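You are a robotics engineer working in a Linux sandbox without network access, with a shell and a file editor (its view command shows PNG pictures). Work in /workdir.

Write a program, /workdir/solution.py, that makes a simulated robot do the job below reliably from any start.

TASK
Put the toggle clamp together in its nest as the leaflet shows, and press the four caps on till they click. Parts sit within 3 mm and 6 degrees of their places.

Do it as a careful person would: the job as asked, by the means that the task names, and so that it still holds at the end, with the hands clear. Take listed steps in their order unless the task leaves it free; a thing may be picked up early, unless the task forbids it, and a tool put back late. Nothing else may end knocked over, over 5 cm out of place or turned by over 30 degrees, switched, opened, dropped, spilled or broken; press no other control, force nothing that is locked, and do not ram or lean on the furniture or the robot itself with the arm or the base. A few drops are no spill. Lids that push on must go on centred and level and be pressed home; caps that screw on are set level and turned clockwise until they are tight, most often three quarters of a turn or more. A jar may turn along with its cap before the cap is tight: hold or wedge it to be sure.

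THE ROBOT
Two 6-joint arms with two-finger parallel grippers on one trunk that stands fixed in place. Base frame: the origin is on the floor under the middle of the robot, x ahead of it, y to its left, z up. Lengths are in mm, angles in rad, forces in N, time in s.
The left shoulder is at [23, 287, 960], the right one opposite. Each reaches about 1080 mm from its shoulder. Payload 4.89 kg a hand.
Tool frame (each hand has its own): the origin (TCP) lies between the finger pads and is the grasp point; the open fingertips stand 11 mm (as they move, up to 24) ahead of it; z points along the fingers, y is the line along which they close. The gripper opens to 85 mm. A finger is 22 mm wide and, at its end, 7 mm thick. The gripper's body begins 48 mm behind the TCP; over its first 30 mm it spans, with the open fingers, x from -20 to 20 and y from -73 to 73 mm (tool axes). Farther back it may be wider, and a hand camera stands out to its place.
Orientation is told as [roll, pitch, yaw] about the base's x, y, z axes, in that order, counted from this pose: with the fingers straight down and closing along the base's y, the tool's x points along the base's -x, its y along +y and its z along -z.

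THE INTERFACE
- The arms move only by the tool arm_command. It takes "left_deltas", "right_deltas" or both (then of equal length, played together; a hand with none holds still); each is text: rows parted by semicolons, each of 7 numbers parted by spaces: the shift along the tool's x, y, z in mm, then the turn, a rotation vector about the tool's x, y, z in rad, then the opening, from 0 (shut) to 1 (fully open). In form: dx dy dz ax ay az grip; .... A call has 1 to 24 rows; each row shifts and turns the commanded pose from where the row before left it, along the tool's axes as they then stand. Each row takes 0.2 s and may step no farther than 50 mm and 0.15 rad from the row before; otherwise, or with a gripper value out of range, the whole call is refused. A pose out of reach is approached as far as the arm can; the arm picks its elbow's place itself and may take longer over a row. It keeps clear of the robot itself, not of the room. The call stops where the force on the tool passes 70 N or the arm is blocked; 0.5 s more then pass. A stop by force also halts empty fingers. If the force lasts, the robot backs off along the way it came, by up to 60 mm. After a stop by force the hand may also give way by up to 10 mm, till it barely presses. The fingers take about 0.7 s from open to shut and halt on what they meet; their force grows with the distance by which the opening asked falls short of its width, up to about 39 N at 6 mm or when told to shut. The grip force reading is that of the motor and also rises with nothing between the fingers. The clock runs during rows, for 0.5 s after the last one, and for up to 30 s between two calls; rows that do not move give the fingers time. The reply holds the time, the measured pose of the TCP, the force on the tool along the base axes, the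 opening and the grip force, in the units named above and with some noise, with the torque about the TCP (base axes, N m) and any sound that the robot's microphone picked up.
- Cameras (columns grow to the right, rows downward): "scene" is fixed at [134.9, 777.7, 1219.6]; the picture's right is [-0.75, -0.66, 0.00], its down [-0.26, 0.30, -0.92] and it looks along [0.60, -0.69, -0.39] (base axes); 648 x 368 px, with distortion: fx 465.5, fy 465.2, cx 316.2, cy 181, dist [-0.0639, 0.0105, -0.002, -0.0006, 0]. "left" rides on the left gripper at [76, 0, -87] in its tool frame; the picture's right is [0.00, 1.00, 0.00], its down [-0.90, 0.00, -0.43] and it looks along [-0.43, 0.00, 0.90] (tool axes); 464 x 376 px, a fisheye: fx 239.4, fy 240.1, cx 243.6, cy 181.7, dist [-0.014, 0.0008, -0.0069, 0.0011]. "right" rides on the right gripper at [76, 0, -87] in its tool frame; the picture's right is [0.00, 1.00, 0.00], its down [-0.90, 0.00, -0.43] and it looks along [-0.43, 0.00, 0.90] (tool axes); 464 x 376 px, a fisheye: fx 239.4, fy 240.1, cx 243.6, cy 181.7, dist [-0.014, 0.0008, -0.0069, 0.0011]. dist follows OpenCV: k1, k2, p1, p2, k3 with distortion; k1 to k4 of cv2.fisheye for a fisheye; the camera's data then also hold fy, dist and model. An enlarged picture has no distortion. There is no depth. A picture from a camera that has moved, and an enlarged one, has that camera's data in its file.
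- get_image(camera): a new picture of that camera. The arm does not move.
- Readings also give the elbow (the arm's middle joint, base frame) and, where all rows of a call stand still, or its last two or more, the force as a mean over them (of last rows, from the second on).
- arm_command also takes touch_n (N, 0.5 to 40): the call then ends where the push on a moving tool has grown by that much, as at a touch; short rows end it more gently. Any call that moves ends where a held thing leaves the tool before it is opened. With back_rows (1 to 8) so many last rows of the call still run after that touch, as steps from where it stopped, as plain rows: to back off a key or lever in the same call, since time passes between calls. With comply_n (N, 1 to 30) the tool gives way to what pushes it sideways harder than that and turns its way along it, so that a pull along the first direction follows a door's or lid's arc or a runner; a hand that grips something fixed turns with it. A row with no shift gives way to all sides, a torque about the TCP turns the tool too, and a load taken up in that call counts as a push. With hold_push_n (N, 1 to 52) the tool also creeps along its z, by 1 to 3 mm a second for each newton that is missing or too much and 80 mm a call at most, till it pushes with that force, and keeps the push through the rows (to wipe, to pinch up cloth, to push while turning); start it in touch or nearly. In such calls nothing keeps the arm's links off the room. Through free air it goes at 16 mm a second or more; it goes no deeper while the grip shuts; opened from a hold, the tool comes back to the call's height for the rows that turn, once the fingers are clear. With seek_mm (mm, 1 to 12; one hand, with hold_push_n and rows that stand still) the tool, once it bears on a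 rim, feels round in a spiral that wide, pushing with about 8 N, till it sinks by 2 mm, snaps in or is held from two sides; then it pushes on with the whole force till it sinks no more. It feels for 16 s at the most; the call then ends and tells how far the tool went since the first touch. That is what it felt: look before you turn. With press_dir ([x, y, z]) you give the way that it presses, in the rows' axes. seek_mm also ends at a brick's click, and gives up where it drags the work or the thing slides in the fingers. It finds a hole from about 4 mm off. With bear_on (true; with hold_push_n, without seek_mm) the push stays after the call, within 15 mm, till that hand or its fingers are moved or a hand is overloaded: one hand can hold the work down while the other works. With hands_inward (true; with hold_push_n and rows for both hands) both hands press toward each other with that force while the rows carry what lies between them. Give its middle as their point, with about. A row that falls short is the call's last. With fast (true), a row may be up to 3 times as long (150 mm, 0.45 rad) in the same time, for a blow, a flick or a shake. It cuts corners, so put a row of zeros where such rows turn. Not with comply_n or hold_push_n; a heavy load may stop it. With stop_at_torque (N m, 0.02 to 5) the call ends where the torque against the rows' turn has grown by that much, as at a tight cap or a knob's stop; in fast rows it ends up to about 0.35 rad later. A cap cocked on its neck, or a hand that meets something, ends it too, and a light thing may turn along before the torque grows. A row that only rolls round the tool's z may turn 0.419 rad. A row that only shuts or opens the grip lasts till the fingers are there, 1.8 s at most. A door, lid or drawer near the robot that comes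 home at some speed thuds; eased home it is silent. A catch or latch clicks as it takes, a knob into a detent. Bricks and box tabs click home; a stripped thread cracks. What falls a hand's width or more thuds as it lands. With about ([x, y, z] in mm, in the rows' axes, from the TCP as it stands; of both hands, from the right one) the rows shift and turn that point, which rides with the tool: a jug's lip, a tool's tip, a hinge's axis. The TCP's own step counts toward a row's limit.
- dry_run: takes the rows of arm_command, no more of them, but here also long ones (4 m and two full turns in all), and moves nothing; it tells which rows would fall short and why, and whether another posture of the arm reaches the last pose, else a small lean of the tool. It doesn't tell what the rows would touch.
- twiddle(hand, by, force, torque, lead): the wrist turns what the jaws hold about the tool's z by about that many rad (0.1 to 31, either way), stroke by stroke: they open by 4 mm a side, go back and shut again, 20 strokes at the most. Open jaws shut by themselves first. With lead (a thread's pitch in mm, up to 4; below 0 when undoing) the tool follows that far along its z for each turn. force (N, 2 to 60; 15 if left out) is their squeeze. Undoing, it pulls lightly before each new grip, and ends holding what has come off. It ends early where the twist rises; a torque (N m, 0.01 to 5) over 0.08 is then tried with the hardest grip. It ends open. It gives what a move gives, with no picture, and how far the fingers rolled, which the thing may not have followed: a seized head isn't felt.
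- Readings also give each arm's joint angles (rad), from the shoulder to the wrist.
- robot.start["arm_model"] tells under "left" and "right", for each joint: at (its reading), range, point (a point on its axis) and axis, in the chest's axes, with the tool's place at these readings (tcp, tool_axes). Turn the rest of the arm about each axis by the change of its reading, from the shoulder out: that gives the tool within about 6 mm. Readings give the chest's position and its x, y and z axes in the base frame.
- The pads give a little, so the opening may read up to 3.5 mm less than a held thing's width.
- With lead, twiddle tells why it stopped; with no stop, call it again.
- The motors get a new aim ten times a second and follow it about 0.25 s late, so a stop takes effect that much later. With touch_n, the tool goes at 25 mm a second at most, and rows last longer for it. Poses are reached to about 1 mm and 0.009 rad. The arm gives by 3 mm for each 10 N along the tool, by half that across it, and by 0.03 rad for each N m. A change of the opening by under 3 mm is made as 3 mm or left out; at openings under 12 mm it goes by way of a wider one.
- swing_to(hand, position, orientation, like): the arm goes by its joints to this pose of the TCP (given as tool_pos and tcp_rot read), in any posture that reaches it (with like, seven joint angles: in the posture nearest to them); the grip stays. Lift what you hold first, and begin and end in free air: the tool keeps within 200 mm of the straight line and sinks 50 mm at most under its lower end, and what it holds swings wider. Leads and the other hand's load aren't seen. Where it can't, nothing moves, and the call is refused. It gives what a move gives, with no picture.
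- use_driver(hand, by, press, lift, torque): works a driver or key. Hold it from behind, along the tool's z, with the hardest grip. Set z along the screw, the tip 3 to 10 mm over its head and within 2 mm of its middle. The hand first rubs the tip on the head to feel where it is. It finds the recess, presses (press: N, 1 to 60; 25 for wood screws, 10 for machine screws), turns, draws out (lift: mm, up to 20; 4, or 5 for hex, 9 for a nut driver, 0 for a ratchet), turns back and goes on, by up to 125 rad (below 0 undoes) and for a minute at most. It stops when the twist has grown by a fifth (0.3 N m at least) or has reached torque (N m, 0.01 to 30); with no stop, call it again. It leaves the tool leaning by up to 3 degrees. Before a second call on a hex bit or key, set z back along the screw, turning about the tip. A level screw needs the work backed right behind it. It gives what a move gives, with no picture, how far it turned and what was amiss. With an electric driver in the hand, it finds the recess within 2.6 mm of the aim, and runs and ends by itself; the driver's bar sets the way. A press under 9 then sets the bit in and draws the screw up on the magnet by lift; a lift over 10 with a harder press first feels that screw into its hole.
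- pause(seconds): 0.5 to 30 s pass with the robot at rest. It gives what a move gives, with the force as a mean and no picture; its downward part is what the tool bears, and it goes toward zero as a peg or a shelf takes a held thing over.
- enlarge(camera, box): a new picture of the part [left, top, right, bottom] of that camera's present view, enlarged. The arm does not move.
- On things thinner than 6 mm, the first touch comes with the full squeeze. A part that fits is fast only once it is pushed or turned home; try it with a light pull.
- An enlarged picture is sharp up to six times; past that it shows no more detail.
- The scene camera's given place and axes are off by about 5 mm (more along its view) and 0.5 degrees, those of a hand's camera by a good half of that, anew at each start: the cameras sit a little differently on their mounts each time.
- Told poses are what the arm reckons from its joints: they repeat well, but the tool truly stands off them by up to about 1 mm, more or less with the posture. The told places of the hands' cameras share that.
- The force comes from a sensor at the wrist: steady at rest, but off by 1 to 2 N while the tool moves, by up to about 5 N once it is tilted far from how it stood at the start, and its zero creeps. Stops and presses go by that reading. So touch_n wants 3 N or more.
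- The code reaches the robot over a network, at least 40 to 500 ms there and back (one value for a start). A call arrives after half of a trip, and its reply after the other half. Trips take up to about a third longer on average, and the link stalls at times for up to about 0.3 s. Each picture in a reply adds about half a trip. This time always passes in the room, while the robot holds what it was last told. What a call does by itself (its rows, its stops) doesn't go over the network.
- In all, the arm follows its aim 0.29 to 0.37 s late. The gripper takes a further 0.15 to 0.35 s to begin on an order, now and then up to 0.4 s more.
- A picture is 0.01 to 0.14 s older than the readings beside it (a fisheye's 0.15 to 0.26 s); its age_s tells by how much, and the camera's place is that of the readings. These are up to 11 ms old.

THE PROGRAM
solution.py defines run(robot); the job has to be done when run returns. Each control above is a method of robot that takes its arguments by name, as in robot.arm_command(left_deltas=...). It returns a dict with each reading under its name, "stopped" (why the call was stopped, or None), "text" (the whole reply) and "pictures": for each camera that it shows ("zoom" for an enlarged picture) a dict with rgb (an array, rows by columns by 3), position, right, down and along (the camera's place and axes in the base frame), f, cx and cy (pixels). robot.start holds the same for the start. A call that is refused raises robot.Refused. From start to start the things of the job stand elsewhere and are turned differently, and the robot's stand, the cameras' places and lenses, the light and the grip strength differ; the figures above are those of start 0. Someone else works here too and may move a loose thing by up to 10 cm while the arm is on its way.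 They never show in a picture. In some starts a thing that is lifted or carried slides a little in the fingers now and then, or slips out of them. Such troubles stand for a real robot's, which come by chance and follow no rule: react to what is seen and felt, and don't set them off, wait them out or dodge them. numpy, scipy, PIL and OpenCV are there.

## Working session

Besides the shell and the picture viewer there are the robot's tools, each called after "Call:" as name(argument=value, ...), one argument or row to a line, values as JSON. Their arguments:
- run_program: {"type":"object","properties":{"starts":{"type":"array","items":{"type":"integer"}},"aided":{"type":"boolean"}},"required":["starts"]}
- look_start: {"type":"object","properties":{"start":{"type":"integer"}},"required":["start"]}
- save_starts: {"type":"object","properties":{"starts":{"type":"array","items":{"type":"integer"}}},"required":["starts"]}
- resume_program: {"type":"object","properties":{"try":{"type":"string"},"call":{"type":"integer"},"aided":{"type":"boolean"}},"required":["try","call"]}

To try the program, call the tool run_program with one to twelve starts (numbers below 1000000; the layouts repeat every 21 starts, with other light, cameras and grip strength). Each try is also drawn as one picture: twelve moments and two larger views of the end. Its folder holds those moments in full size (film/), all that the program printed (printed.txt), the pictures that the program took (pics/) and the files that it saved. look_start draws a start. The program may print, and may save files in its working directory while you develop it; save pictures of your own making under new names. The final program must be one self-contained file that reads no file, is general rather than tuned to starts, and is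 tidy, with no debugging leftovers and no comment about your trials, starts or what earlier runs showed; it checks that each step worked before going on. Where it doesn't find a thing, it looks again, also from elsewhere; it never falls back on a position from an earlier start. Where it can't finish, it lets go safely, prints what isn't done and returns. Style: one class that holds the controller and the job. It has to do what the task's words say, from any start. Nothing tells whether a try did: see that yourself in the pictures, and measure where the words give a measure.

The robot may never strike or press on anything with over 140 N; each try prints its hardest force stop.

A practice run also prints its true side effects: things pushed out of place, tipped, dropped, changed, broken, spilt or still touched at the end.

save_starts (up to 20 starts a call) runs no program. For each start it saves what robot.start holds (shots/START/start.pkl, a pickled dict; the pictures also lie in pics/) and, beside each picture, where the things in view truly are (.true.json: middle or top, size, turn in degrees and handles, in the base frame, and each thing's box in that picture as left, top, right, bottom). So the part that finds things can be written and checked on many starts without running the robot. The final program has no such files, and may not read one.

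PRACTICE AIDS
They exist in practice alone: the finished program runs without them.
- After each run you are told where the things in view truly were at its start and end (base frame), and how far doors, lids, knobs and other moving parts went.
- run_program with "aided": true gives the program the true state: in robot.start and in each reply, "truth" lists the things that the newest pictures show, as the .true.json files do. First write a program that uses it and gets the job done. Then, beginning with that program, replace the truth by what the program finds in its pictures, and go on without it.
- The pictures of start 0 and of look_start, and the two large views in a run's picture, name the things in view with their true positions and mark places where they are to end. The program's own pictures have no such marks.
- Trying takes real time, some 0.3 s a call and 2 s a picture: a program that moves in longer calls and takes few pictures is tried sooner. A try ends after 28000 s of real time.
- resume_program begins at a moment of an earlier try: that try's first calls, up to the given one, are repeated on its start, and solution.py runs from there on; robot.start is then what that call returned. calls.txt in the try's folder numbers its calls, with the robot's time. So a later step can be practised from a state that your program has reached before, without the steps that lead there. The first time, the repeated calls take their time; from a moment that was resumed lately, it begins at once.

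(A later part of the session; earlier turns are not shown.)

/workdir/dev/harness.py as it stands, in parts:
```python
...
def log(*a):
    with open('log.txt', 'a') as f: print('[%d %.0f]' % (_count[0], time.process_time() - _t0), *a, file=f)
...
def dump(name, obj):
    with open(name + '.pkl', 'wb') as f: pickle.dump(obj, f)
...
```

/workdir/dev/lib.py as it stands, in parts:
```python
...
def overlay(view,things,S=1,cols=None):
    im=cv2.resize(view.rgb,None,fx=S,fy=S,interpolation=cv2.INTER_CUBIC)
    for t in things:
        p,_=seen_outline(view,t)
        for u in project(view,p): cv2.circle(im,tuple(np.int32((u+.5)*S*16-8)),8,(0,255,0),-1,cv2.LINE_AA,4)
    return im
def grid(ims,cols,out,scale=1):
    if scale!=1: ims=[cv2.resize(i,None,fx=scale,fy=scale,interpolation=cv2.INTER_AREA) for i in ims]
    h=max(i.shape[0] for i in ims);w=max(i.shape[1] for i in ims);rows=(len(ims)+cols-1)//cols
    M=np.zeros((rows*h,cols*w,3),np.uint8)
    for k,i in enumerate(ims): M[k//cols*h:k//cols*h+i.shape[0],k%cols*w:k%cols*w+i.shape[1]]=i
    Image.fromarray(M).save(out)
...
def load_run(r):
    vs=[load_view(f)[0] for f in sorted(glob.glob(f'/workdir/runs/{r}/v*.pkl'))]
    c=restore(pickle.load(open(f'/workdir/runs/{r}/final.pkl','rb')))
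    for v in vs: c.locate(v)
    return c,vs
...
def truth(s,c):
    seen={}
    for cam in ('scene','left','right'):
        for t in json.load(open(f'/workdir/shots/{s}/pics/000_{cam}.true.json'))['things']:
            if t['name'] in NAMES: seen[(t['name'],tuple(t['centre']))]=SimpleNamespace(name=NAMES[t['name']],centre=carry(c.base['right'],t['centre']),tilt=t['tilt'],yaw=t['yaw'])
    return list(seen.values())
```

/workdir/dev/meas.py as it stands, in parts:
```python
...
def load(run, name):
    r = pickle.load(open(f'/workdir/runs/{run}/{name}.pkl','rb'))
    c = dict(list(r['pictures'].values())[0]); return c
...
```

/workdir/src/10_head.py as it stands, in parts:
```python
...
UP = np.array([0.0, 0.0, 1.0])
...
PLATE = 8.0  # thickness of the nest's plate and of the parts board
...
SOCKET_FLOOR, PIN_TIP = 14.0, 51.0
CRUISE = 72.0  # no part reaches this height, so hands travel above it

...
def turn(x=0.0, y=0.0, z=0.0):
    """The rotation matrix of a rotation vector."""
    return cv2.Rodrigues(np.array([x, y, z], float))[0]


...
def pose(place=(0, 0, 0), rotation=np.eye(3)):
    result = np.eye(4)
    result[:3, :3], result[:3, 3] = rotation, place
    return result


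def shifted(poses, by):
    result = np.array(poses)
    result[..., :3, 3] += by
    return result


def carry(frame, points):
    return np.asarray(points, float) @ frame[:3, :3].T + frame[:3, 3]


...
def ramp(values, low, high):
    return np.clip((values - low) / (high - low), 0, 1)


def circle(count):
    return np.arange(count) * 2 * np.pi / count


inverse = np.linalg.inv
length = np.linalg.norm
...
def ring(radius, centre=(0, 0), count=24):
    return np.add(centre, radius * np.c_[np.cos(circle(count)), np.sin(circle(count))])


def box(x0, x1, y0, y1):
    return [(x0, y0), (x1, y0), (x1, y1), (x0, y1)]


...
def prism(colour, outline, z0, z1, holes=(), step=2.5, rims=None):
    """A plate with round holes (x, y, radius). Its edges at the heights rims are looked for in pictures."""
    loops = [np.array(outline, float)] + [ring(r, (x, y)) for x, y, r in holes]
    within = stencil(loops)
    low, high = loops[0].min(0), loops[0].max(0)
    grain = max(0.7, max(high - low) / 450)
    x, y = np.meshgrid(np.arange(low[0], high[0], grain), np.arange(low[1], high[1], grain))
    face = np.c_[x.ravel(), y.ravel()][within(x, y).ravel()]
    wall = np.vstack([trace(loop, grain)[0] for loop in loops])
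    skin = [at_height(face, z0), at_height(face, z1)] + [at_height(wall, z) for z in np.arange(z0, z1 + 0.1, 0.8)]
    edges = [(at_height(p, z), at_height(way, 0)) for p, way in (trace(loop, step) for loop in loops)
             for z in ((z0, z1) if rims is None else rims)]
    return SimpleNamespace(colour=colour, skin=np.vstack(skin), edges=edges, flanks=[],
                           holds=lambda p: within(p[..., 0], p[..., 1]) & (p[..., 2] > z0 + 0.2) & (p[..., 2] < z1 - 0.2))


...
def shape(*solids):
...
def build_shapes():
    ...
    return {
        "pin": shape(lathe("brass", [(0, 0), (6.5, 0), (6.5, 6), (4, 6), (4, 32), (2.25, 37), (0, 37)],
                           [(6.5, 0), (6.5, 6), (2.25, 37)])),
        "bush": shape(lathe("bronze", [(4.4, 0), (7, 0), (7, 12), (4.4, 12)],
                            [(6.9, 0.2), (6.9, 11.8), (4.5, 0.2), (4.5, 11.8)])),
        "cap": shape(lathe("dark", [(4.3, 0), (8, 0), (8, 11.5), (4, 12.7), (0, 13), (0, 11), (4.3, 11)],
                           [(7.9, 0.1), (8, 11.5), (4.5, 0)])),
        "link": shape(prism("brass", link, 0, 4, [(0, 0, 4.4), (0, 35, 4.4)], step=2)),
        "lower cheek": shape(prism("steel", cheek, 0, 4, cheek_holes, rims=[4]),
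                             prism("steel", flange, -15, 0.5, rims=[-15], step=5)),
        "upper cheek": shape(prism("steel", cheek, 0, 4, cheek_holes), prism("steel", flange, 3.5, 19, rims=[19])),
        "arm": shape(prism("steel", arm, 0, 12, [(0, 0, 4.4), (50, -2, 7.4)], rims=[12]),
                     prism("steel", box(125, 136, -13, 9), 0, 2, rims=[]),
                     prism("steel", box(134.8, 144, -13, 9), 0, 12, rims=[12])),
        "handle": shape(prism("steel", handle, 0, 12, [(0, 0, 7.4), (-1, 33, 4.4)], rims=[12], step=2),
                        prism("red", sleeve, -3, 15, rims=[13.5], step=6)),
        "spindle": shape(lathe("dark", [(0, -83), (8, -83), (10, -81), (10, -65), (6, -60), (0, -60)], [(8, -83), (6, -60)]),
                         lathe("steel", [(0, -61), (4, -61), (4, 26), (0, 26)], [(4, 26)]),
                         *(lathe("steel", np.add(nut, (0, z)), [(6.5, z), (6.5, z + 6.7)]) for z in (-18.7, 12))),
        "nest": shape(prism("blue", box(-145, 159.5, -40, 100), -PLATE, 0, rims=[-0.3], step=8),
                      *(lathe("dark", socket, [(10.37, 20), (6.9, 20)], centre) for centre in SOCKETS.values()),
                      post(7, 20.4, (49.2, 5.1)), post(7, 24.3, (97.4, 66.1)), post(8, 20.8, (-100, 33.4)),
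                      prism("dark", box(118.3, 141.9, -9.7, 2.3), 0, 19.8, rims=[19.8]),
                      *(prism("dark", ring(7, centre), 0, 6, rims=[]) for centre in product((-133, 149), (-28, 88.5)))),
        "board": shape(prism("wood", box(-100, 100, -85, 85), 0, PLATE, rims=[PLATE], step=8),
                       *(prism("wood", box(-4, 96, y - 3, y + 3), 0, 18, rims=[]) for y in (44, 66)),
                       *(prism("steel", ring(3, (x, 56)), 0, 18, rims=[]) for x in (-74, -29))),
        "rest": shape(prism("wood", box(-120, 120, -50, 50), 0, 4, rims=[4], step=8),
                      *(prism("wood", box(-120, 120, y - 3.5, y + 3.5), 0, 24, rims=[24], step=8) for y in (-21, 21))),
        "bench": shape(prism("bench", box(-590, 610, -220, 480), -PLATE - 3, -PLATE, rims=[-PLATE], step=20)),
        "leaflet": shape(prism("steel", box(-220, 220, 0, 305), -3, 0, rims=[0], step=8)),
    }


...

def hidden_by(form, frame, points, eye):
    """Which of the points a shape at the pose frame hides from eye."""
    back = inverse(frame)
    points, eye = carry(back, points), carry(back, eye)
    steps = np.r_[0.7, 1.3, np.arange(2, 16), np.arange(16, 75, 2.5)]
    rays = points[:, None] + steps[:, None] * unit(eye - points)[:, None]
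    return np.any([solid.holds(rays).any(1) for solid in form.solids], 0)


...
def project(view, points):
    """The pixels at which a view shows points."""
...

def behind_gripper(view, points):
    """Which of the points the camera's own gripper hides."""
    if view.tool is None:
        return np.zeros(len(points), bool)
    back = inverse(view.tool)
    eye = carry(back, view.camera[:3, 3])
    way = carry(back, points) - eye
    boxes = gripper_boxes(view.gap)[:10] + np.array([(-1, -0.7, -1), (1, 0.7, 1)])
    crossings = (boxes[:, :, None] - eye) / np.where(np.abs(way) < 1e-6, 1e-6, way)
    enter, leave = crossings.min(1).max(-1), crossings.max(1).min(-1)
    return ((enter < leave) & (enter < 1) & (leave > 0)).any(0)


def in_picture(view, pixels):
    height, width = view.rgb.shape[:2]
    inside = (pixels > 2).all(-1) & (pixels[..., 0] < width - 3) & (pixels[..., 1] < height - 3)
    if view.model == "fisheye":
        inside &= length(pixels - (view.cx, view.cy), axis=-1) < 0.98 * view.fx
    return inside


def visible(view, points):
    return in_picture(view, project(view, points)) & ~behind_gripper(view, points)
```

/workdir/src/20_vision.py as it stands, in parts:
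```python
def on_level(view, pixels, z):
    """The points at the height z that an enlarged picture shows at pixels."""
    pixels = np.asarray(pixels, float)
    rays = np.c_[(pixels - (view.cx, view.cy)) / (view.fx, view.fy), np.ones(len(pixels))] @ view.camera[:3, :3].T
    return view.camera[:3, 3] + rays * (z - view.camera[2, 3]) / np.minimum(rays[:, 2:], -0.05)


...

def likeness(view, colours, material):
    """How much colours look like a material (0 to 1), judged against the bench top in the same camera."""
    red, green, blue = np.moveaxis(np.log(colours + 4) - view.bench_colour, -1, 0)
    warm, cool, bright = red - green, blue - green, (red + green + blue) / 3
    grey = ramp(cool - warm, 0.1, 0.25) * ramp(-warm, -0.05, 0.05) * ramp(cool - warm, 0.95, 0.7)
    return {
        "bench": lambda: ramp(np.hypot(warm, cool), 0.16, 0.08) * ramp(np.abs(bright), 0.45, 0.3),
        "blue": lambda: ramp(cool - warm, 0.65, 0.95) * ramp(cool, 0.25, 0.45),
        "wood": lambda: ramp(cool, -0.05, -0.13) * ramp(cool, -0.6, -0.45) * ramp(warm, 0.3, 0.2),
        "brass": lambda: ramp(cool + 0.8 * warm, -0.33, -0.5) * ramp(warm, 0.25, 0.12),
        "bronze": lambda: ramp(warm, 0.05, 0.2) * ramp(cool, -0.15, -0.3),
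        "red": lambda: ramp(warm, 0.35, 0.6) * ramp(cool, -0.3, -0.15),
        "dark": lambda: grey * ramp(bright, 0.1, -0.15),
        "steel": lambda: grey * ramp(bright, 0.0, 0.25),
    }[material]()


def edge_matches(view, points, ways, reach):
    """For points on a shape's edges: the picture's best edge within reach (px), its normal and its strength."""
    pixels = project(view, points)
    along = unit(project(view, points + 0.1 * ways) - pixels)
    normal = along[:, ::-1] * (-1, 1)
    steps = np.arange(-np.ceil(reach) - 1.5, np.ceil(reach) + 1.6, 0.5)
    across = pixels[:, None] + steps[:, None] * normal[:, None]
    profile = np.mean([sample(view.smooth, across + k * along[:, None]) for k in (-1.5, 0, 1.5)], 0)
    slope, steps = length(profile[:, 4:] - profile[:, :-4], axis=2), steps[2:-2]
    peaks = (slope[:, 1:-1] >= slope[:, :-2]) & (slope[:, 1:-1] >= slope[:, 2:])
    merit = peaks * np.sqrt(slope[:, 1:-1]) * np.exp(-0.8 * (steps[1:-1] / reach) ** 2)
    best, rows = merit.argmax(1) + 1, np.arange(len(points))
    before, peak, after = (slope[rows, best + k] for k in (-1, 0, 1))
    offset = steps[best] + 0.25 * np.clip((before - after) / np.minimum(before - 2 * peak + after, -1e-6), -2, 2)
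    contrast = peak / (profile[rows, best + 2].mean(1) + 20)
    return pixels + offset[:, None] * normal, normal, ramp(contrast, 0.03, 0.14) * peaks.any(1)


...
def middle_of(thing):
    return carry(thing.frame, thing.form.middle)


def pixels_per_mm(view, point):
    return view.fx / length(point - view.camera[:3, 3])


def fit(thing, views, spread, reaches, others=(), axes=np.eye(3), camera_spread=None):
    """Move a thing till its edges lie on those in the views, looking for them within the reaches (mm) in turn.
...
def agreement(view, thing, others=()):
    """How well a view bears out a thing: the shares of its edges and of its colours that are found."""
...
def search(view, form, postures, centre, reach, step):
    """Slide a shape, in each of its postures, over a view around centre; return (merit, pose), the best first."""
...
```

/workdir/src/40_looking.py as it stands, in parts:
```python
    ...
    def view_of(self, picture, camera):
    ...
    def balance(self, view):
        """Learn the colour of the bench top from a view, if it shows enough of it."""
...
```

View /tmp/m.png

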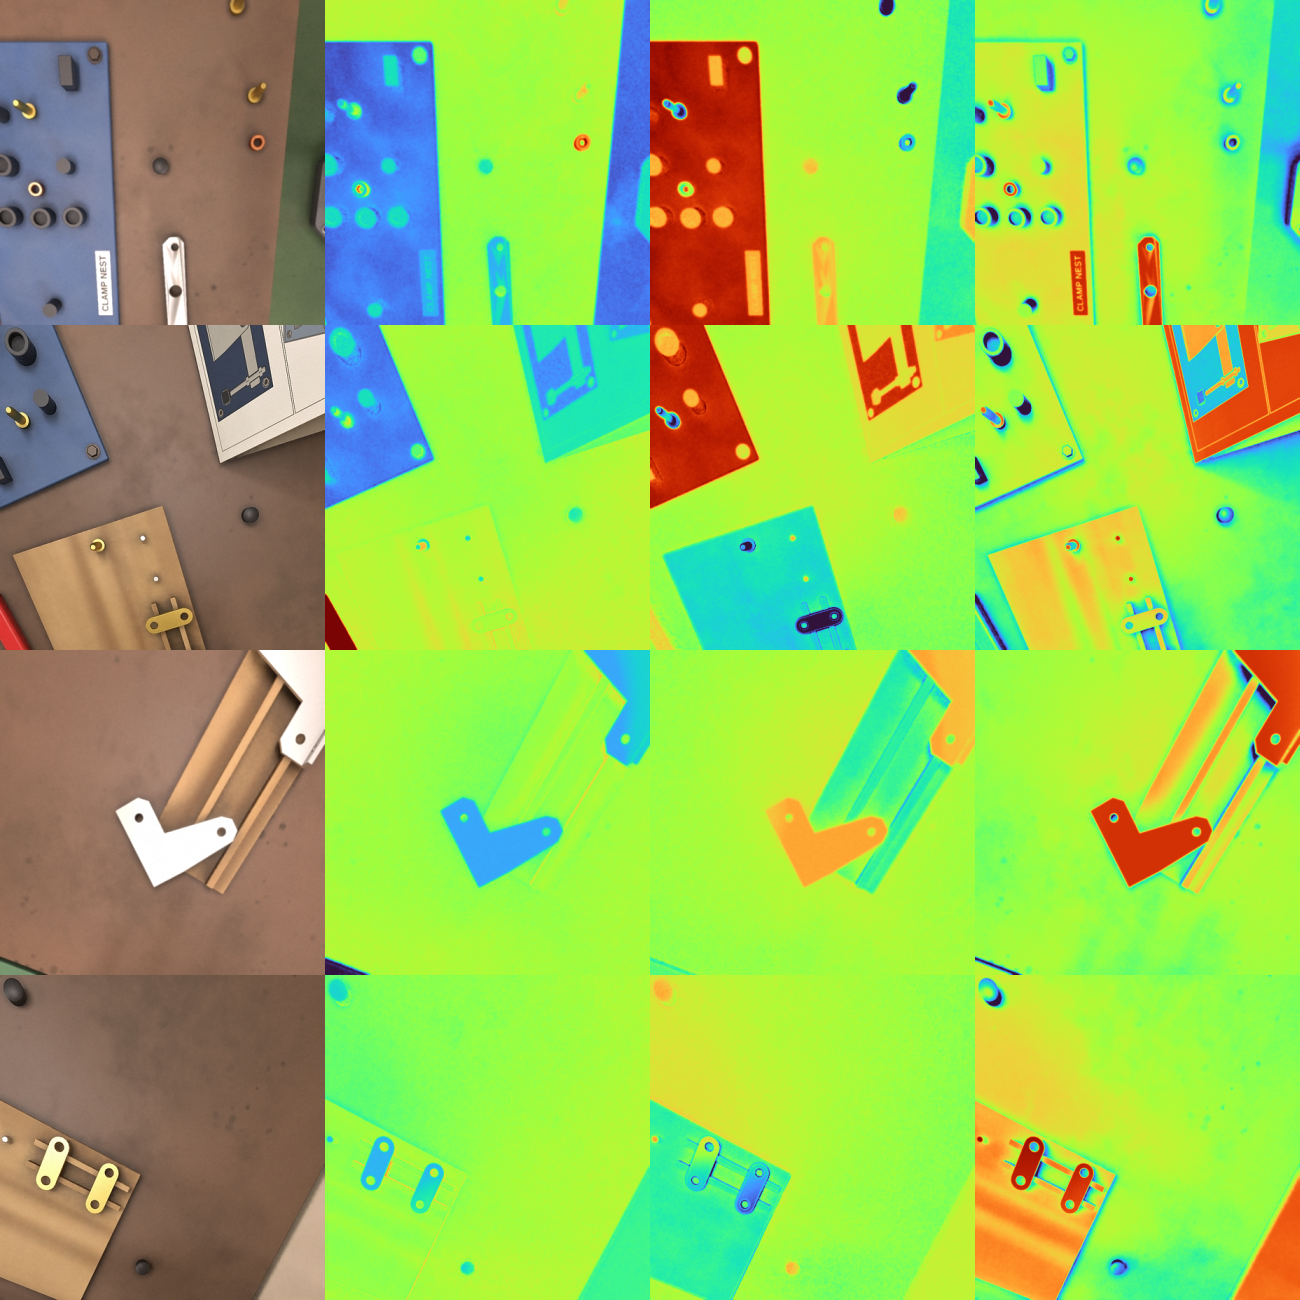

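```bash
cd /workdir && python - <<'E'
s=open('/workdir/src/20_vision.py').read()
i=s.index('def likeness'); j=s.index('def edge_matches')
s=s[:i]+'''def tints(view, colours):
    """How much redder, bluer and brighter colours are than the bench top in the same camera."""
    red, green, blue = np.moveaxis(np.log(colours + 4) - view.bench_colour, -1, 0)
    return red - green, blue - green, (red + green + blue) / 3


def likeness(view, colours, material):
    """How much colours look like a material, from 0 to 1. Metal may glare and lose its colour."""
    warm, cool, bright = tints(view, colours)
    grey = ramp(cool - warm, 0.04, 0.14) * ramp(cool - warm, 0.64, 0.52)
    return {
        "bench": lambda: ramp(np.hypot(warm, cool), 0.16, 0.08) * ramp(np.abs(bright), 0.45, 0.3),
        "blue": lambda: ramp(cool - warm, 0.45, 0.62) * ramp(cool, 0.15, 0.3),
        "wood": lambda: ramp(cool, -0.04, -0.11) * ramp(cool, -0.45, -0.35) * ramp(np.abs(warm), 0.2, 0.12),
        "brass": lambda: np.maximum(ramp(cool, -0.26, -0.38) * ramp(warm, 0.22, 0.12),
                                    ramp(warm, -0.05, -0.12) * ramp(cool, 0.1, -0.02) * ramp(bright, -0.3, 0)),
        "bronze": lambda: np.maximum(ramp(warm, 0.04, 0.14) * ramp(warm, 0.7, 0.55), 0.6 * ramp(bright, 0.3, 0.5)),
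        "red": lambda: ramp(warm, 0.25, 0.5),
        "dark": lambda: np.maximum(grey * ramp(bright, 0.2, 0), ramp(bright, -0.45, -0.75) * ramp(warm, 0.1, 0.03)),
        "steel": lambda: grey * ramp(bright, -0.2, 0.15) * ramp(cool, -0.03, 0.04),
    }[material]()


def silhouette(view, points, shrink, grow=0):
    """The pixels that points of a skin cover in a picture shrunk to about a pixel a millimetre."""
    height, width = np.round(np.multiply(view.rgb.shape[:2], shrink)).astype(int)
    columns, rows = np.round((project(view, points) + 0.5) * shrink - 0.5).astype(int).T
    inside = (columns >= 0) & (columns < width) & (rows >= 0) & (rows < height)
    mask = np.zeros((height, width), np.uint8)
    mask[rows[inside], columns[inside]] = 1
    return cv2.erode(cv2.dilate(mask, disc(2 + grow), borderValue=0), disc(2), borderValue=1).astype(bool)


def standing_out(features, surface):
    """Where a surface's pixels differ in colour from what lies around them, shadows and stains aside."""
    if surface.sum() < 50:
        return np.zeros_like(surface)
    around = typical = np.median(features[surface], 0)
    for limit in (0.17, 0.11, 0.085):
        off = features - around
        odd = length(off[..., :2], axis=2) * (1 + np.abs(off[..., 2])) + 0.25 * np.maximum(off[..., 2] - 0.15, 0) > limit
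        plain = np.float32(surface & ~odd)[..., None]
        sums = cv2.blur(np.dstack([features * plain, plain]), (45, 45)) + 0.02 * np.r_[typical, 1]
        around = sums[..., :3] / sums[..., 3:]
    return odd & surface


'''+s[j:]
open('/workdir/src/20_vision.py','w').write(s)
s=open('/workdir/src/10_head.py').read()
s=s.replace('''inverse = np.linalg.inv''','''def disc(radius):
    return np.uint8(np.hypot(*np.mgrid[-int(radius):int(radius) + 1, -int(radius):int(radius) + 1]) <= radius + 0.3)


inverse = np.linalg.inv''')
s=s.replace('''CRUISE = 72.0''','''COUNTS = {"board": 1, "rest": 1, "handle": 1, "upper cheek": 1, "lower cheek": 1, "arm": 1, "spindle": 1,
          "link": 2, "pin": 4, "bush": 2, "cap": 4}
FIXTURES, SMALL = ("board", "rest"), ("pin", "bush", "cap")
TILTS = {"pin": (0, 95.5), "bush": (0, 90), "cap": (0, 90, 180), "lower cheek": (-9,), "spindle": (92,)}  # at rest, degrees
CRUISE = 72.0''')
s=s.replace('''*(prism("wood", box(-4, 96, y - 3, y + 3), 0, 18, rims=[]) for y in (44, 66)),
                       *(prism("steel", ring(3, (x, 56)), 0, 18, rims=[]) for x in (-74, -29))),''','''*(prism("wood", box(-4, 96, y - 3, y + 3), 0, 18, rims=[18], step=8) for y in (44, 66)),
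                       *(prism("steel", ring(3, (x, 56), 8), 0, 18, rims=[18]) for x in (-74, -29))),''')
s=s.replace('''                      *(prism("dark", ring(7, centre), 0, 6, rims=[]) for centre in product((-133, 149), (-28, 88.5)))),''','''                      prism("paper", box(-114, -36, -34, -16), -1, 0.2, rims=[]),
                      *(prism("dark", ring(7, centre), 0, 6, rims=[]) for centre in product((-133, 149), (-28, 88.5)))),''').replace('prism("paper"','prism("steel"')
open('/workdir/src/10_head.py','w').write(s)
E
cat > src/50_finding.py <<'E'

    # ------------------------------------------------------------ finding the parts

    def cells(self, points):
        """Where points lie in a map of heights."""
        spots = np.clip(points[..., :2] - self.bench[0] + 20.5, 0, (1259, 759)).astype(int)
        return spots[..., 0], spots[..., 1]

    def heights(self, things):
        """A map of the bench with these things on it, a cell a millimetre."""
        result = np.full((1260, 760), -PLATE, np.float32)
        for thing in things:
            points = carry(thing.frame, thing.form.skin)
            np.maximum.at(result, self.cells(points), np.float32(points[:, 2]))
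        return result

    def fixtures(self):
        return [self.nest] + [thing for thing in self.things if thing.name in FIXTURES]

    def neighbours(self, thing):
        """The other things that may hide some of a thing."""
        return [other for other in [self.nest, *self.things] if other is not thing and
                length(middle_of(other) - middle_of(thing)) < other.form.radius + thing.form.radius]

    def blobs(self, view, wood=False):
        """The patches of a view that no known thing explains, the largest first; with wood, the wooden ones."""
        centre = on_level(view, [np.divide(view.rgb.shape[1::-1], 2)], 0)[0]
        shrink = min(1.0, 1.1 / pixels_per_mm(view, centre))
        small = cv2.resize(view.smooth, None, fx=shrink, fy=shrink, interpolation=cv2.INTER_AREA)
        pixels = (np.indices(small.shape[:2]).reshape(2, -1).T[:, ::-1] + 0.5) / shrink - 0.5
        places = on_level(view, pixels, -PLATE)
        free = (places[:, :2] > self.bench[0] + 8).all(1) & (places[:, :2] < self.bench[1] - 15).all(1)
        free = (free & ~behind_gripper(view, places, 2.5)).reshape(small.shape[:2])
        surfaces = []
        for thing in [self.leaflet, self.nest, *self.things]:
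            for solid in thing.form.solids:
                points = carry(thing.frame, solid.skin)
                if solid.colour in ("wood", "blue"):
                    inner, outer = (silhouette(view, points, shrink, grow) for grow in (-2, 2))
                    surfaces += [inner] if solid is thing.form.solids[0] else []
                    free &= inner | ~outer
                else:
                    free &= ~silhouette(view, points, shrink, 14 if thing is self.leaflet else 2.5)
        surfaces.append(~np.any(surfaces, 0))
        if wood:
            odd = free & surfaces[-1] & (likeness(view, small, "wood") > 0.5)
        else:
            odd = np.any([standing_out(np.dstack(tints(view, small)), free & surface) for surface in surfaces], 0)
        odd = cv2.morphologyEx(cv2.morphologyEx(np.uint8(odd), cv2.MORPH_CLOSE, disc(1)), cv2.MORPH_OPEN, disc(1.5))
        count, labels = cv2.connectedComponents(odd)
        found = []
        for mask in (labels == label for label in range(1, count)):
            spots = on_level(view, pixels[mask.ravel()], 0)
            area = mask.sum() / (shrink * pixels_per_mm(view, spots.mean(0))) ** 2
            if area > (2500 if wood else 40):
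                found.append(SimpleNamespace(view=view, mask=mask, shrink=shrink, area=area, centre=spots.mean(0),
                                             extent=np.ptp(spots[:, :2], axis=0) / 2, colours=small[mask],
                                             cut=mask[[0, -1]].any() or mask[:, [0, -1]].any()))
        return sorted(found, key=lambda blob: -blob.area)

    def postures(self, name, level):
        """The ways in which a part may rest on a level."""
        form, result = self.shapes[name], []
        for tilt in TILTS.get(name, (0,)):
            rotation = turn(x=np.radians(tilt))
            count = 1 if name in SMALL and tilt in (0, 180) else 24 if name in SMALL else 48
            rise = level - (form.skin @ rotation[2]).min()
            result += [pose(rise * UP, turn(z=yaw) @ rotation) for yaw in circle(count)]
        return result

    def lay_down(self, thing, ground, eye):
        """Move a thing along the line of sight till it rests on the ground."""
        for _ in range(2):
            points, sight = carry(thing.frame, thing.form.sparse), eye - middle_of(thing)
            lowest = carry(thing.frame, thing.form.skin)[:, 2].min()
            rise = max(np.max(ground[self.cells(points)] - points[:, 2]) - 0.5, ground[self.cells(points)].min() - lowest)
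            thing.frame = shifted(thing.frame, rise * sight / sight[2])

    def refine(self, thing, views, reaches):
        """Fit a resting thing to the views that show it, and note how well they bear it out."""
        corners = carry(thing.frame, thing.form.sparse[::len(thing.form.sparse) // 40 | 1])
        shares = np.array([visible(view, corners).mean() for view in views])
        views = [view for view, share in zip(views, shares) if share > 0.25 * shares.max()]
        shares, others = shares[shares > 0.25 * shares.max()], self.neighbours(thing)
        height, tilt = (0.3, 0.002) if thing.name in (*SMALL, *FIXTURES) else (6, 0.12) if "cheek" in thing.name else (1.5, 0.03)
        fit(thing, views, (4, 4, height, tilt, tilt, 0.2), reaches, others)
        marks = [agreement(view, thing, others) for view in views]
        thing.edges, thing.colours = np.average(marks, 0, shares) if views else (0.0, 0.0)

    def identify(self, blob, names, views):
        """The thing that best explains a blob, if any does."""
        view, found = blob.view, []
        eye = view.camera[:3, 3]
        ground = cv2.erode(self.heights(self.fixtures()), disc(2))
        for name in names:
            form, level = self.shapes[name], -PLATE if name in FIXTURES else min(ground[self.cells(blob.centre)], 0)
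            centre = eye + (blob.centre - eye) * (eye[2] - level - min(form.radius, 6)) / eye[2]
            step = np.clip(form.radius / 25, 0.7, 4)
            reach = np.minimum(blob.extent, 60) + (0.7 * form.radius if blob.cut or name not in SMALL else 6)
            tried = []
            for _, frame in search(view, form, self.postures(name, level), centre, reach, step):
                if len(tried) < 3 and all(pose_gap(form, frame, other) > 0.4 * form.radius for other in tried):
                    tried.append(frame)
                    thing = self.thing(name, frame)
                    if name not in FIXTURES:
                        self.lay_down(thing, ground, eye)
                    self.refine(thing, views, np.array([2.5, 2, 1.4, 1, 0.7]) * step)
                    cover = silhouette(view, carry(thing.frame, form.skin), blob.shrink)
                    thing.overlap = (cover & blob.mask).sum() / (cover | blob.mask).sum()
                    thing.merit = thing.edges + 0.6 * thing.colours + 0.6 * thing.overlap
                    found.append(thing)
        found = [thing for thing in found if thing.edges > 0.5 and thing.colours > 0.2 and thing.merit > 1.0]
        return max(found, key=lambda thing: thing.merit, default=None)

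    def suspects(self, blob):
        """The names of the parts that a blob's size and colours allow."""
        area = {material: blob.area * likeness(blob.view, blob.colours, material).mean() for material in ("steel", "red")}
        names = [*SMALL] if blob.area < 1200 else []
        names += ["link"] * (blob.area > 150 and area["steel"] < 0.6 * blob.area) + ["handle"] * int(area["red"] > 200)
        return names + (["spindle", "arm", "lower cheek", "upper cheek"] if area["steel"] > 250 else [])

    def take_stock(self, views):
        """Add to the known things all that the views show; return the blobs that stay unexplained."""
        for wood in (True, False):
            pending, riddles = {id(view): self.blobs(view, wood) for view in views}, []
            while any(pending.values()):
                blob = max((blobs[0] for blobs in pending.values() if blobs), key=lambda blob: blob.area / (1 + 3 * blob.cut))
                thing = self.identify(blob, FIXTURES if wood else self.suspects(blob), views)
                if thing is None or not self.admit(thing):
                    riddles.append(pending[id(blob.view)].pop(0))
                    continue
                for view in views:
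                    if visible(view, carry(thing.frame, thing.form.sparse)).any():
                        pending[id(view)] = [new for new in self.blobs(view, wood) if not any(
                            old.view is view and (old.mask & new.mask).sum() > 0.8 * old.mask.sum() for old in riddles)]
        return riddles

    def admit(self, thing):
        """Take a thing into the stock, unless a known one fills its place."""
        if any(other.name == thing.name and length(middle_of(other) - middle_of(thing)) < 8 for other in self.things):
            return False
        self.things.append(thing)
        return True
E
python - <<'E'
s=open('/workdir/src/10_head.py').read()
s=s.replace('''def behind_gripper(view, points):''','''def behind_gripper(view, points, margin=1.0):''').replace("np.array([(-1, -0.7, -1), (1, 0.7, 1)])","margin * np.array([(-1, -0.7, -1), (1, 0.7, 1)])")
s=s.replace('''def hidden_by(''','''def pose_gap(form, first, second):
    """How far a shape's points lie apart at two poses, at the most."""
    return length(carry(first, form.sparse) - carry(second, form.sparse), axis=1).max()


def hidden_by(''')
open('/workdir/src/10_head.py','w').write(s)
s=open('/workdir/src/50_finding.py').read()
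s=s.replace('''["link"] * (blob.area > 150 and area["steel"] < 0.6 * blob.area)''','''["link"] * int(blob.area > 150 and area["steel"] < 0.6 * blob.area)''')
open('/workdir/src/50_finding.py','w').write(s)
E
cat > dev/evalsurvey.py <<'E'
exec(open('/workdir/dev/lib.py').read())
from collections import Counter
verbose=len(sys.argv)==2
for s in map(int,sys.argv[1:]):
    r=glob.glob(f'runs/00[78]_start{s}')[0]
    c,vs=load_run(r[5:]); V=vs[-10:]; T=truth(s,c); t=time.time()
    rid=c.take_stock(V)
    n=Counter(t.name for t in c.things)
    print('start',s,'%.0fs'%(time.time()-t),'count errors',{k:n[k]-v for k,v in COUNTS.items() if n[k]!=v},'riddles',[(int(b.area),*b.centre[:2].round().astype(int).tolist(),'cut'*int(b.cut)) for b in rid if not b.cut or b.area>300])
    for th in c.things:
        d=min([(length(middle_of(th)-t.centre),k) for k,t in enumerate(T) if t.name==th.name],default=(0,0))
        tilt=np.degrees(np.arccos(th.frame[2,2]))
        bad=th.name not in FIXTURES and (d[0]>5 or abs(tilt-T[d[1]].tilt)>8 and th.name!='spindle')
        if verbose or bad or th.edges<.65: print('  ','BAD'*int(bad),th.name,middle_of(th).round(1),'tilt %.0f'%tilt,'err %.1f'%d[0],'e%.2f c%.2f o%.2f'%(th.edges,th.colours,th.overlap))
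    if verbose: grid([overlay(v,c.things) for v in V],4,'/tmp/m.png',.8)
    pickle.dump([{k:v for k,v in vars(t).items() if k!='form'} for t in c.things],open(r+'/things.pkl','wb'))
E
python dev/evalsurvey.py 1
```

```text
start 1 53s count errors {} riddles [(404, -234, 86, ''), (252, -186, 241, ''), (203, -393, 73, ''), (173, -248, 87, ''), (161, -296, 51, ''), (160, -229, 69, ''), (143, 362, 100, ''), (128, -289, 50, ''), (104, -340, 101, ''), (89, -182, 78, ''), (83, -187, 37, ''), (74, -180, 78, ''), (59, -217, 102, ''), (49, -329, 56, '')]
    board [313.1  38.4   1. ] tilt 0 err 0.0 e0.79 c0.92 o0.97
    rest [-293.    82.4    4.1] tilt 0 err 0.0 e0.57 c0.59 o0.49
    arm [ -99.3 -107.7   -1.6] tilt 0 err 1.5 e0.96 c0.92 o0.93
    lower cheek [-373.5  122.2    7.7] tilt 4 err 3.4 e0.93 c0.97 o0.40
    spindle [-300.9  -82.8    0.2] tilt 92 err 2.7 e0.72 c0.81 o0.86
    upper cheek [-233.4   75.9   26.4] tilt 1 err 2.8 e0.84 c0.80 o0.19
    handle [ 307.8 -100.3    1.4] tilt 0 err 1.9 e0.88 c0.76 o0.90
    pin [100.2  37.2  18.7] tilt 0 err 1.6 e0.96 c0.49 o0.87
    cap [264.6 212.6  -1.6] tilt 0 err 3.5 e0.89 c0.82 o0.72
   BAD cap [459.5  18.8  -1.5] tilt 0 err 273.6 e0.76 c0.85 o0.85
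    pin [ 115.6 -183.    10.4] tilt 0 err 1.2 e0.91 c0.72 o0.88
    bush [27.9 37.6  5.9] tilt 0 err 2.2 e0.94 c0.20 o0.82
    link [336.3  90.6  12.5] tilt 0 err 1.9 e0.77 c0.88 o0.20
    link [388.2  86.   11. ] tilt 1 err 2.8 e1.00 c0.98 o0.20
    cap [ 52.3 175.4  -1.5] tilt 0 err 2.4 e0.98 c0.89 o0.86
    cap [ 50.7 -90.   -1.4] tilt 0 err 1.4 e0.93 c0.91 o0.69
    pin [232.9  53.8  18.5] tilt 0 err 1.0 e0.78 c0.72 o0.89
    bush [  72.  -188.4   -1.8] tilt 0 err 1.8 e0.94 c0.95 o0.92
    pin [ 189.  -161.4   10.6] tilt 0 err 0.8 e0.88 c0.81 o0.78
```

View /tmp/m.png

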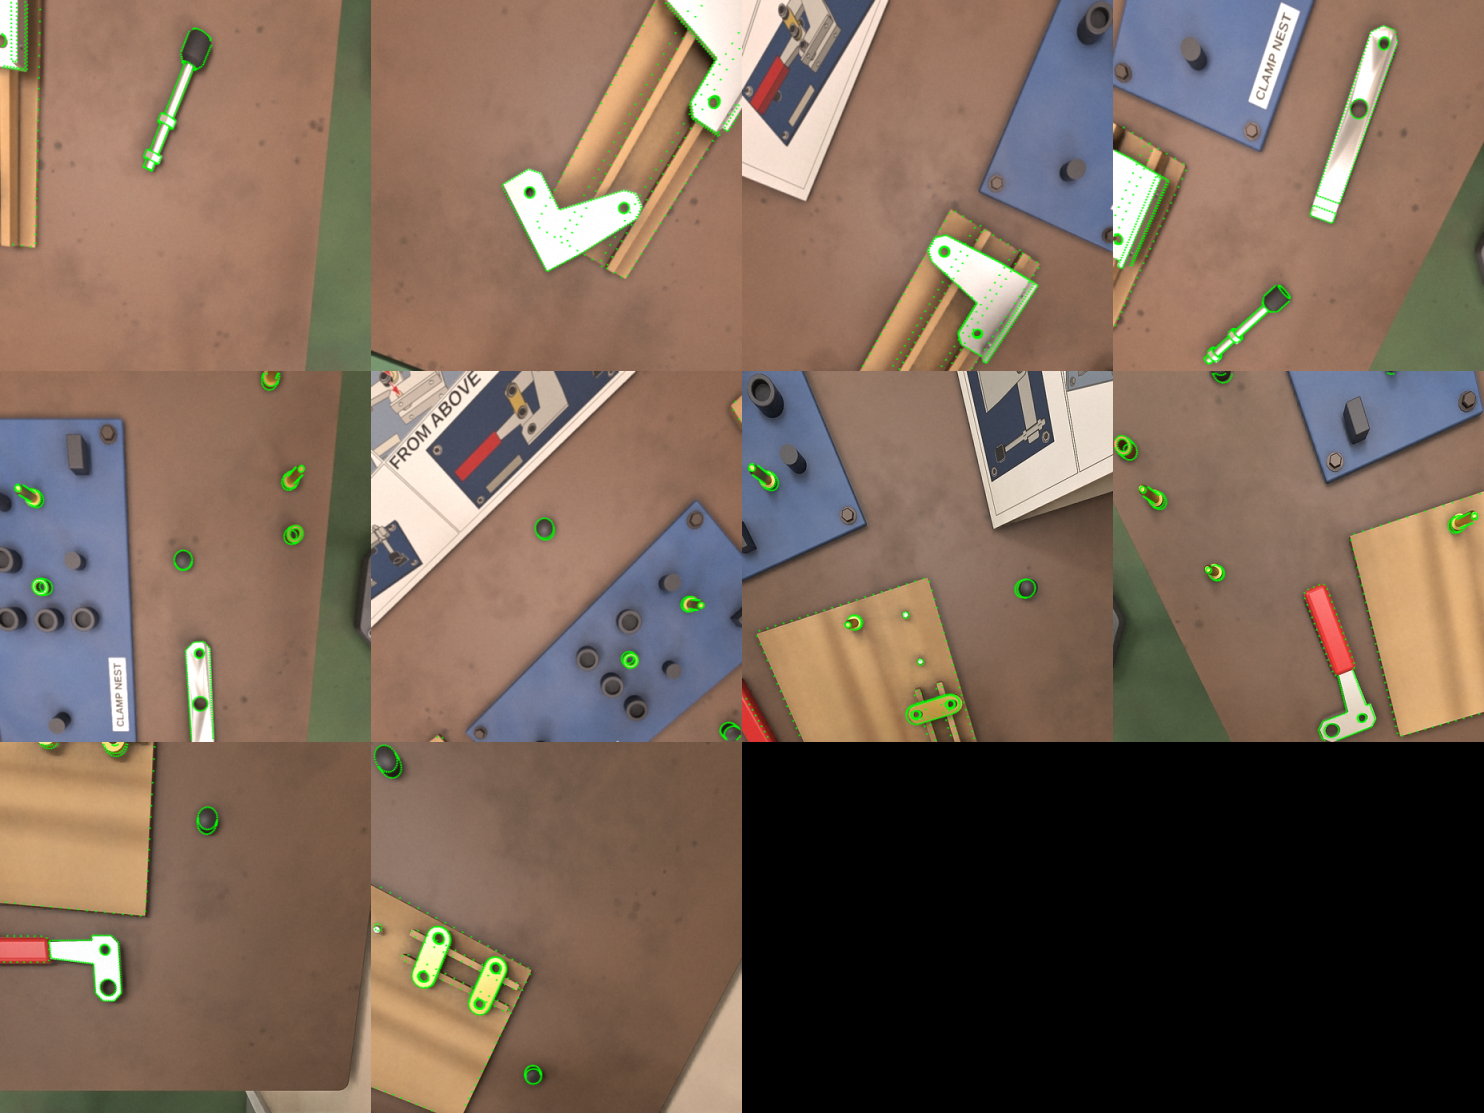

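```bash
cd /workdir && cat >> dev/lib.py <<'E'
def load_things(c,r):
    c.things=[SimpleNamespace(form=c.shapes[t['name']],**t) for t in pickle.load(open(f'/workdir/runs/{r}/things.pkl','rb'))]
def ortho_local(view,frame,z,x0,x1,y0,y1,ppm,step=10):
    x,y=np.meshgrid(np.arange(x0,x1,1/ppm),np.arange(y1,y0,-1/ppm))
    im=cv2.remap(view.rgb,*np.moveaxis(np.float32(project(view,carry(frame,np.stack([x,y,0*x+z],-1)))),-1,0),cv2.INTER_CUBIC)
    o=im.copy()
    for v in range(-300,301,step):
        X=int(round((v-x0)*ppm));Y=int(round((y1-v)*ppm))
        cv2.line(o,(X,0),(X,2000),(0,255,255),1);cv2.line(o,(0,Y),(2000,Y),(0,255,255),1)
    im=cv2.addWeighted(im,.7,o,.3,0)
    for v in range(-300,301,2*step):
        cv2.putText(im,str(v),(int((v-x0)*ppm)+1,10),0,.35,(0,0,255),1);cv2.putText(im,str(v),(1,int((y1-v)*ppm)-1),0,.35,(0,0,255),1)
    return im
def old_views(c,run,names,hand):
    out=[]
    for n in names:
        p=list(pickle.load(open(f'/workdir/runs/{run}/{n}.pkl','rb'))['pictures'].values())[0]
        v=c.view_of(p,hand); v.gap=85; c.balance(v); out.append(v)
    return out
E
cat > /tmp/t3.py <<'E'
exec(open('/workdir/dev/lib.py').read())
c,vs=load_run('008_start0')
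v=old_views(c,'005_start0',['rest'],'left')[0]
form=shape(prism("wood", box(-120, 120, -50, 50), 0, 4, rims=[4], step=8))
c.shapes['x']=form
t=c.thing('x',search(v,form,c.postures('x',-8),np.array([-350,110,-4.]),80,3)[0][1]); fit(t,[v]+vs[-10:-6],(4,4,.2,1e-3,1e-3,.1),(6,4,2,1,1))
print(t.frame, [agreement(x,t) for x in [v]+vs[-10:-6]])
ims=[ortho_local(x,t.frame,z,-135,135,-62,62,2.8) for x in (v,vs[-9]) for z in (4,24)]
grid(ims,2,'/tmp/m.png')
E
python /tmp/t3.py
```

```text
[[  -1.      0.06    0.   -346.24]
 [  -0.06   -1.     -0.    124.12]
 [   0.     -0.      1.     -8.06]
 [   0.      0.      0.      1.  ]] [(np.float32(0.48981938), np.float32(0.6934753)), (np.float32(1.0), np.float32(0.74775964)), (np.float32(0.90616), np.float32(0.6521112)), (np.float32(0.6033559), np.float32(0.5791446)), (0.0, 0.0)]
```

View /tmp/m.png

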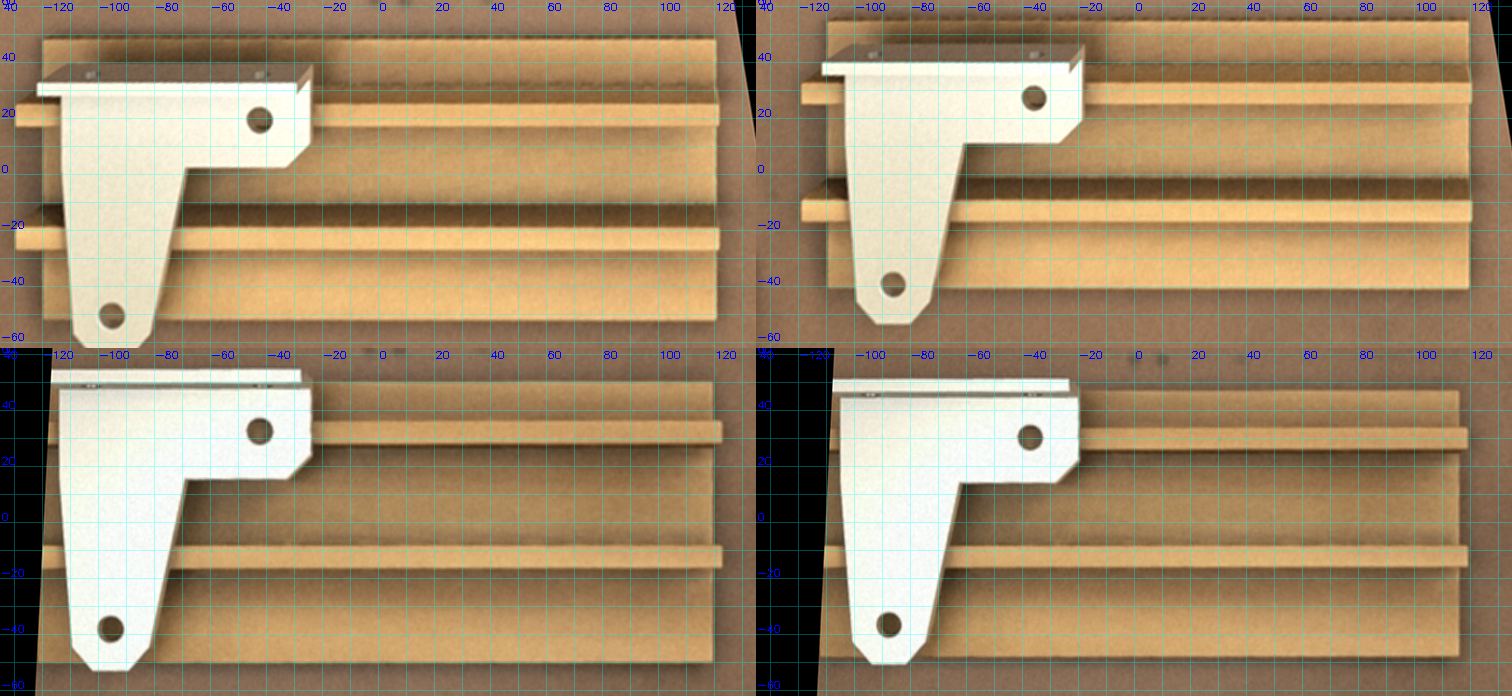

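```bash
cd /workdir && python - <<'E'
s=open('/workdir/src/10_head.py').read()
s=s.replace('box(-120, 120, y - 3.5, y + 3.5), 0, 24, rims=[24], step=8) for y in (-21, 21))','box(-120, 120, y - 4, y + 4), 0, 24, rims=[24], step=8) for y in (-30, 12))')
open('/workdir/src/10_head.py','w').write(s)
s=open('/workdir/src/50_finding.py').read()
i=s.index("        for thing in [self.leaflet, self.nest, *self.things]:"); j=s.index("        surfaces.append(~np.any")
s=s[:i]+'''        for thing in [self.leaflet, self.nest, *self.things]:
            if not in_picture(view, project(view, carry(thing.frame, thing.form.sparse))).any():
                continue
            for plain in (True, False):
                skins = [solid.skin for solid in thing.form.solids if plain == (solid.colour in ("wood", "blue"))]
                if skins:
                    cover = silhouette(view, carry(thing.frame, np.vstack(skins)), shrink)
                    inner = cv2.erode(cover, disc(2)) > (not plain)
                    free &= inner | (cv2.dilate(cover, disc(14 if thing is self.leaflet else 2.5)) == 0)
                    surfaces.append(inner)
'''+s[j:]
s=s.replace("surfaces.append(~np.any(surfaces, 0))","surfaces.append(~np.any([~free, *surfaces], 0))")
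s=s.replace("cover = silhouette(view, carry(thing.frame, form.skin), blob.shrink)","cover = silhouette(view, carry(thing.frame, form.skin), blob.shrink) > 0")
open('/workdir/src/50_finding.py','w').write(s)
s=open('/workdir/src/20_vision.py').read()
s=s.replace("def silhouette(view, points, shrink, grow=0):","def silhouette(view, points, shrink):")
s=s.replace("    return cv2.erode(cv2.dilate(mask, disc(2 + grow), borderValue=0), disc(2), borderValue=1).astype(bool)","    return cv2.morphologyEx(mask, cv2.MORPH_CLOSE, disc(2))")
open('/workdir/src/20_vision.py','w').write(s)
E
python -m cProfile -s tottime dev/evalsurvey.py 0 2>&1 | grep -v "^$" | head -42 | cut -c1-170
```

```text
start 0 60s count errors {'lower cheek': 1, 'pin': 1, 'bush': 2, 'cap': 2} riddles [(3075, -368, -218, 'cut'), (2042, 45, -219, 'cut'), (437, -342, 96, ''), (1731, 243, -
    rest [-345.5  124.2    4. ] tilt 0 err 0.0 e0.76 c0.61 o0.64
    board [341.2  52.4   0.9] tilt 0 err 0.0 e0.90 c0.91 o0.91
   BAD lower cheek [-284.9  127.1    9.6] tilt 1 err 210.4 e0.90 c0.97 o0.81
    handle [ 476.8 -129.     1.1] tilt 0 err 1.1 e1.00 c0.91 o0.91
    lower cheek [-431.5  -19.9   -4.3] tilt 9 err 3.9 e0.93 c0.82 o0.94
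    arm [-411.8 -100.8   -1.9] tilt 0 err 3.1 e0.96 c0.96 o0.88
    link [412.6 107.2  12.7] tilt 0 err 2.2 e0.99 c0.99 o0.39
    link [360.1 107.   12.1] tilt 1 err 1.2 e0.85 c0.72 o0.77
   BAD upper cheek [ 543.7 -257.8    2.2] tilt 9 err 914.6 e0.58 c0.83 o0.15
    pin [312.1  30.8  18.6] tilt 0 err 0.9 e0.88 c0.83 o0.58
   BAD cap [173.5 106.5  -0.1] tilt 90 err 266.1 e0.80 c0.88 o0.85
    pin [303.7 193.4  10.6] tilt 0 err 1.4 e0.87 c0.71 o0.85
    spindle [-227.3 -128.5    0.5] tilt 92 err 2.1 e0.73 c0.68 o0.81
    cap [  74.8 -181.    -1.5] tilt 0 err 0.6 e0.95 c0.92 o0.87
    bush [374.1  29.2   5.9] tilt 0 err 1.4 e0.80 c0.79 o0.63
    pin [  30.1 -160.1   10.5] tilt 0 err 0.4 e1.00 c0.81 o0.82
    pin [254.6  67.4  18.5] tilt 0 err 0.8 e0.95 c0.83 o0.86
    cap [347.  -94.   -1.5] tilt 0 err 1.1 e0.79 c0.86 o0.92
    cap [ 269.7 -158.5   -1.5] tilt 0 err 0.8 e0.88 c0.80 o0.89
    bush [ 230.6 -175.5   -2. ] tilt 0 err 1.2 e0.91 c0.98 o0.71
   BAD cap [ 533.7 -169.    -1.5] tilt 0 err 200.5 e0.79 c0.88 o0.18
   BAD bush [203.8 173.5  -1. ] tilt 90 err 224.2 e0.55 c0.45 o0.30
   BAD cap [-410.5 -116.8   -0. ] tilt 90 err 490.1 e0.72 c0.68 o0.19
   BAD bush [216.6 245.8  -1. ] tilt 90 err 268.9 e0.53 c0.45 o0.74
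   BAD pin [418.4 112.   14.6] tilt 95 err 134.3 e0.54 c0.91 o0.00
         13538039 function calls (13520912 primitive calls) in 61.573 seconds
   Ordered by: internal time
   ncalls  tottime  percall  cumtime  percall filename:lineno(function)
   332469   14.927    0.000   14.927    0.000 {method 'reduce' of 'numpy.ufunc' objects}
    29560   14.429    0.000   14.429    0.000 {matchTemplate}
    13914    3.483    0.000   16.550    0.001 src:308(behind_gripper)
    24024    2.276    0.000    8.037    0.000 src:269(hidden_by)
    52787    2.063    0.000    2.870    0.000 src:124(within)
   143408    1.363    0.000    1.397    0.000 src:62(carry)
   130428    1.307    0.000    1.810    0.000 _index_tricks_impl.py:344(__getitem__)
      341    1.226    0.004    3.304    0.010 src:382(standing_out)
    52746    1.190    0.000    2.073    0.000 src:285(project)
     6462    0.893    0.000    2.486    0.000 src:396(edge_matches)
    82192    0.877    0.000    2.297    0.000 _linalg.py:2623(norm)
    12556    0.745    0.000    2.084    0.000 src:248(outline_from)
   162565    0.705    0.000    0.771    0.000 _methods.py:98(_clip)
```

```bash
cd /workdir && cat > /tmp/t3.py <<'E'
exec(open('/workdir/dev/lib.py').read())
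r=sys.argv[1]
c,vs=load_run(r); load_things(c,r); V=vs[-10:]
ims=[]
for v in V:
    im=overlay(v,c.things)
    for b in c.blobs(v):
        m=cv2.resize(np.uint8(b.mask),v.rgb.shape[1::-1],interpolation=cv2.INTER_NEAREST)
        cv2.drawContours(im,cv2.findContours(m,cv2.RETR_LIST,cv2.CHAIN_APPROX_NONE)[0],-1,(255,0,255),1)
    ims.append(im)
grid(ims,4,'/tmp/m.png',.8)
E
python /tmp/t3.py 008_start0
```

```text
(no output)
```

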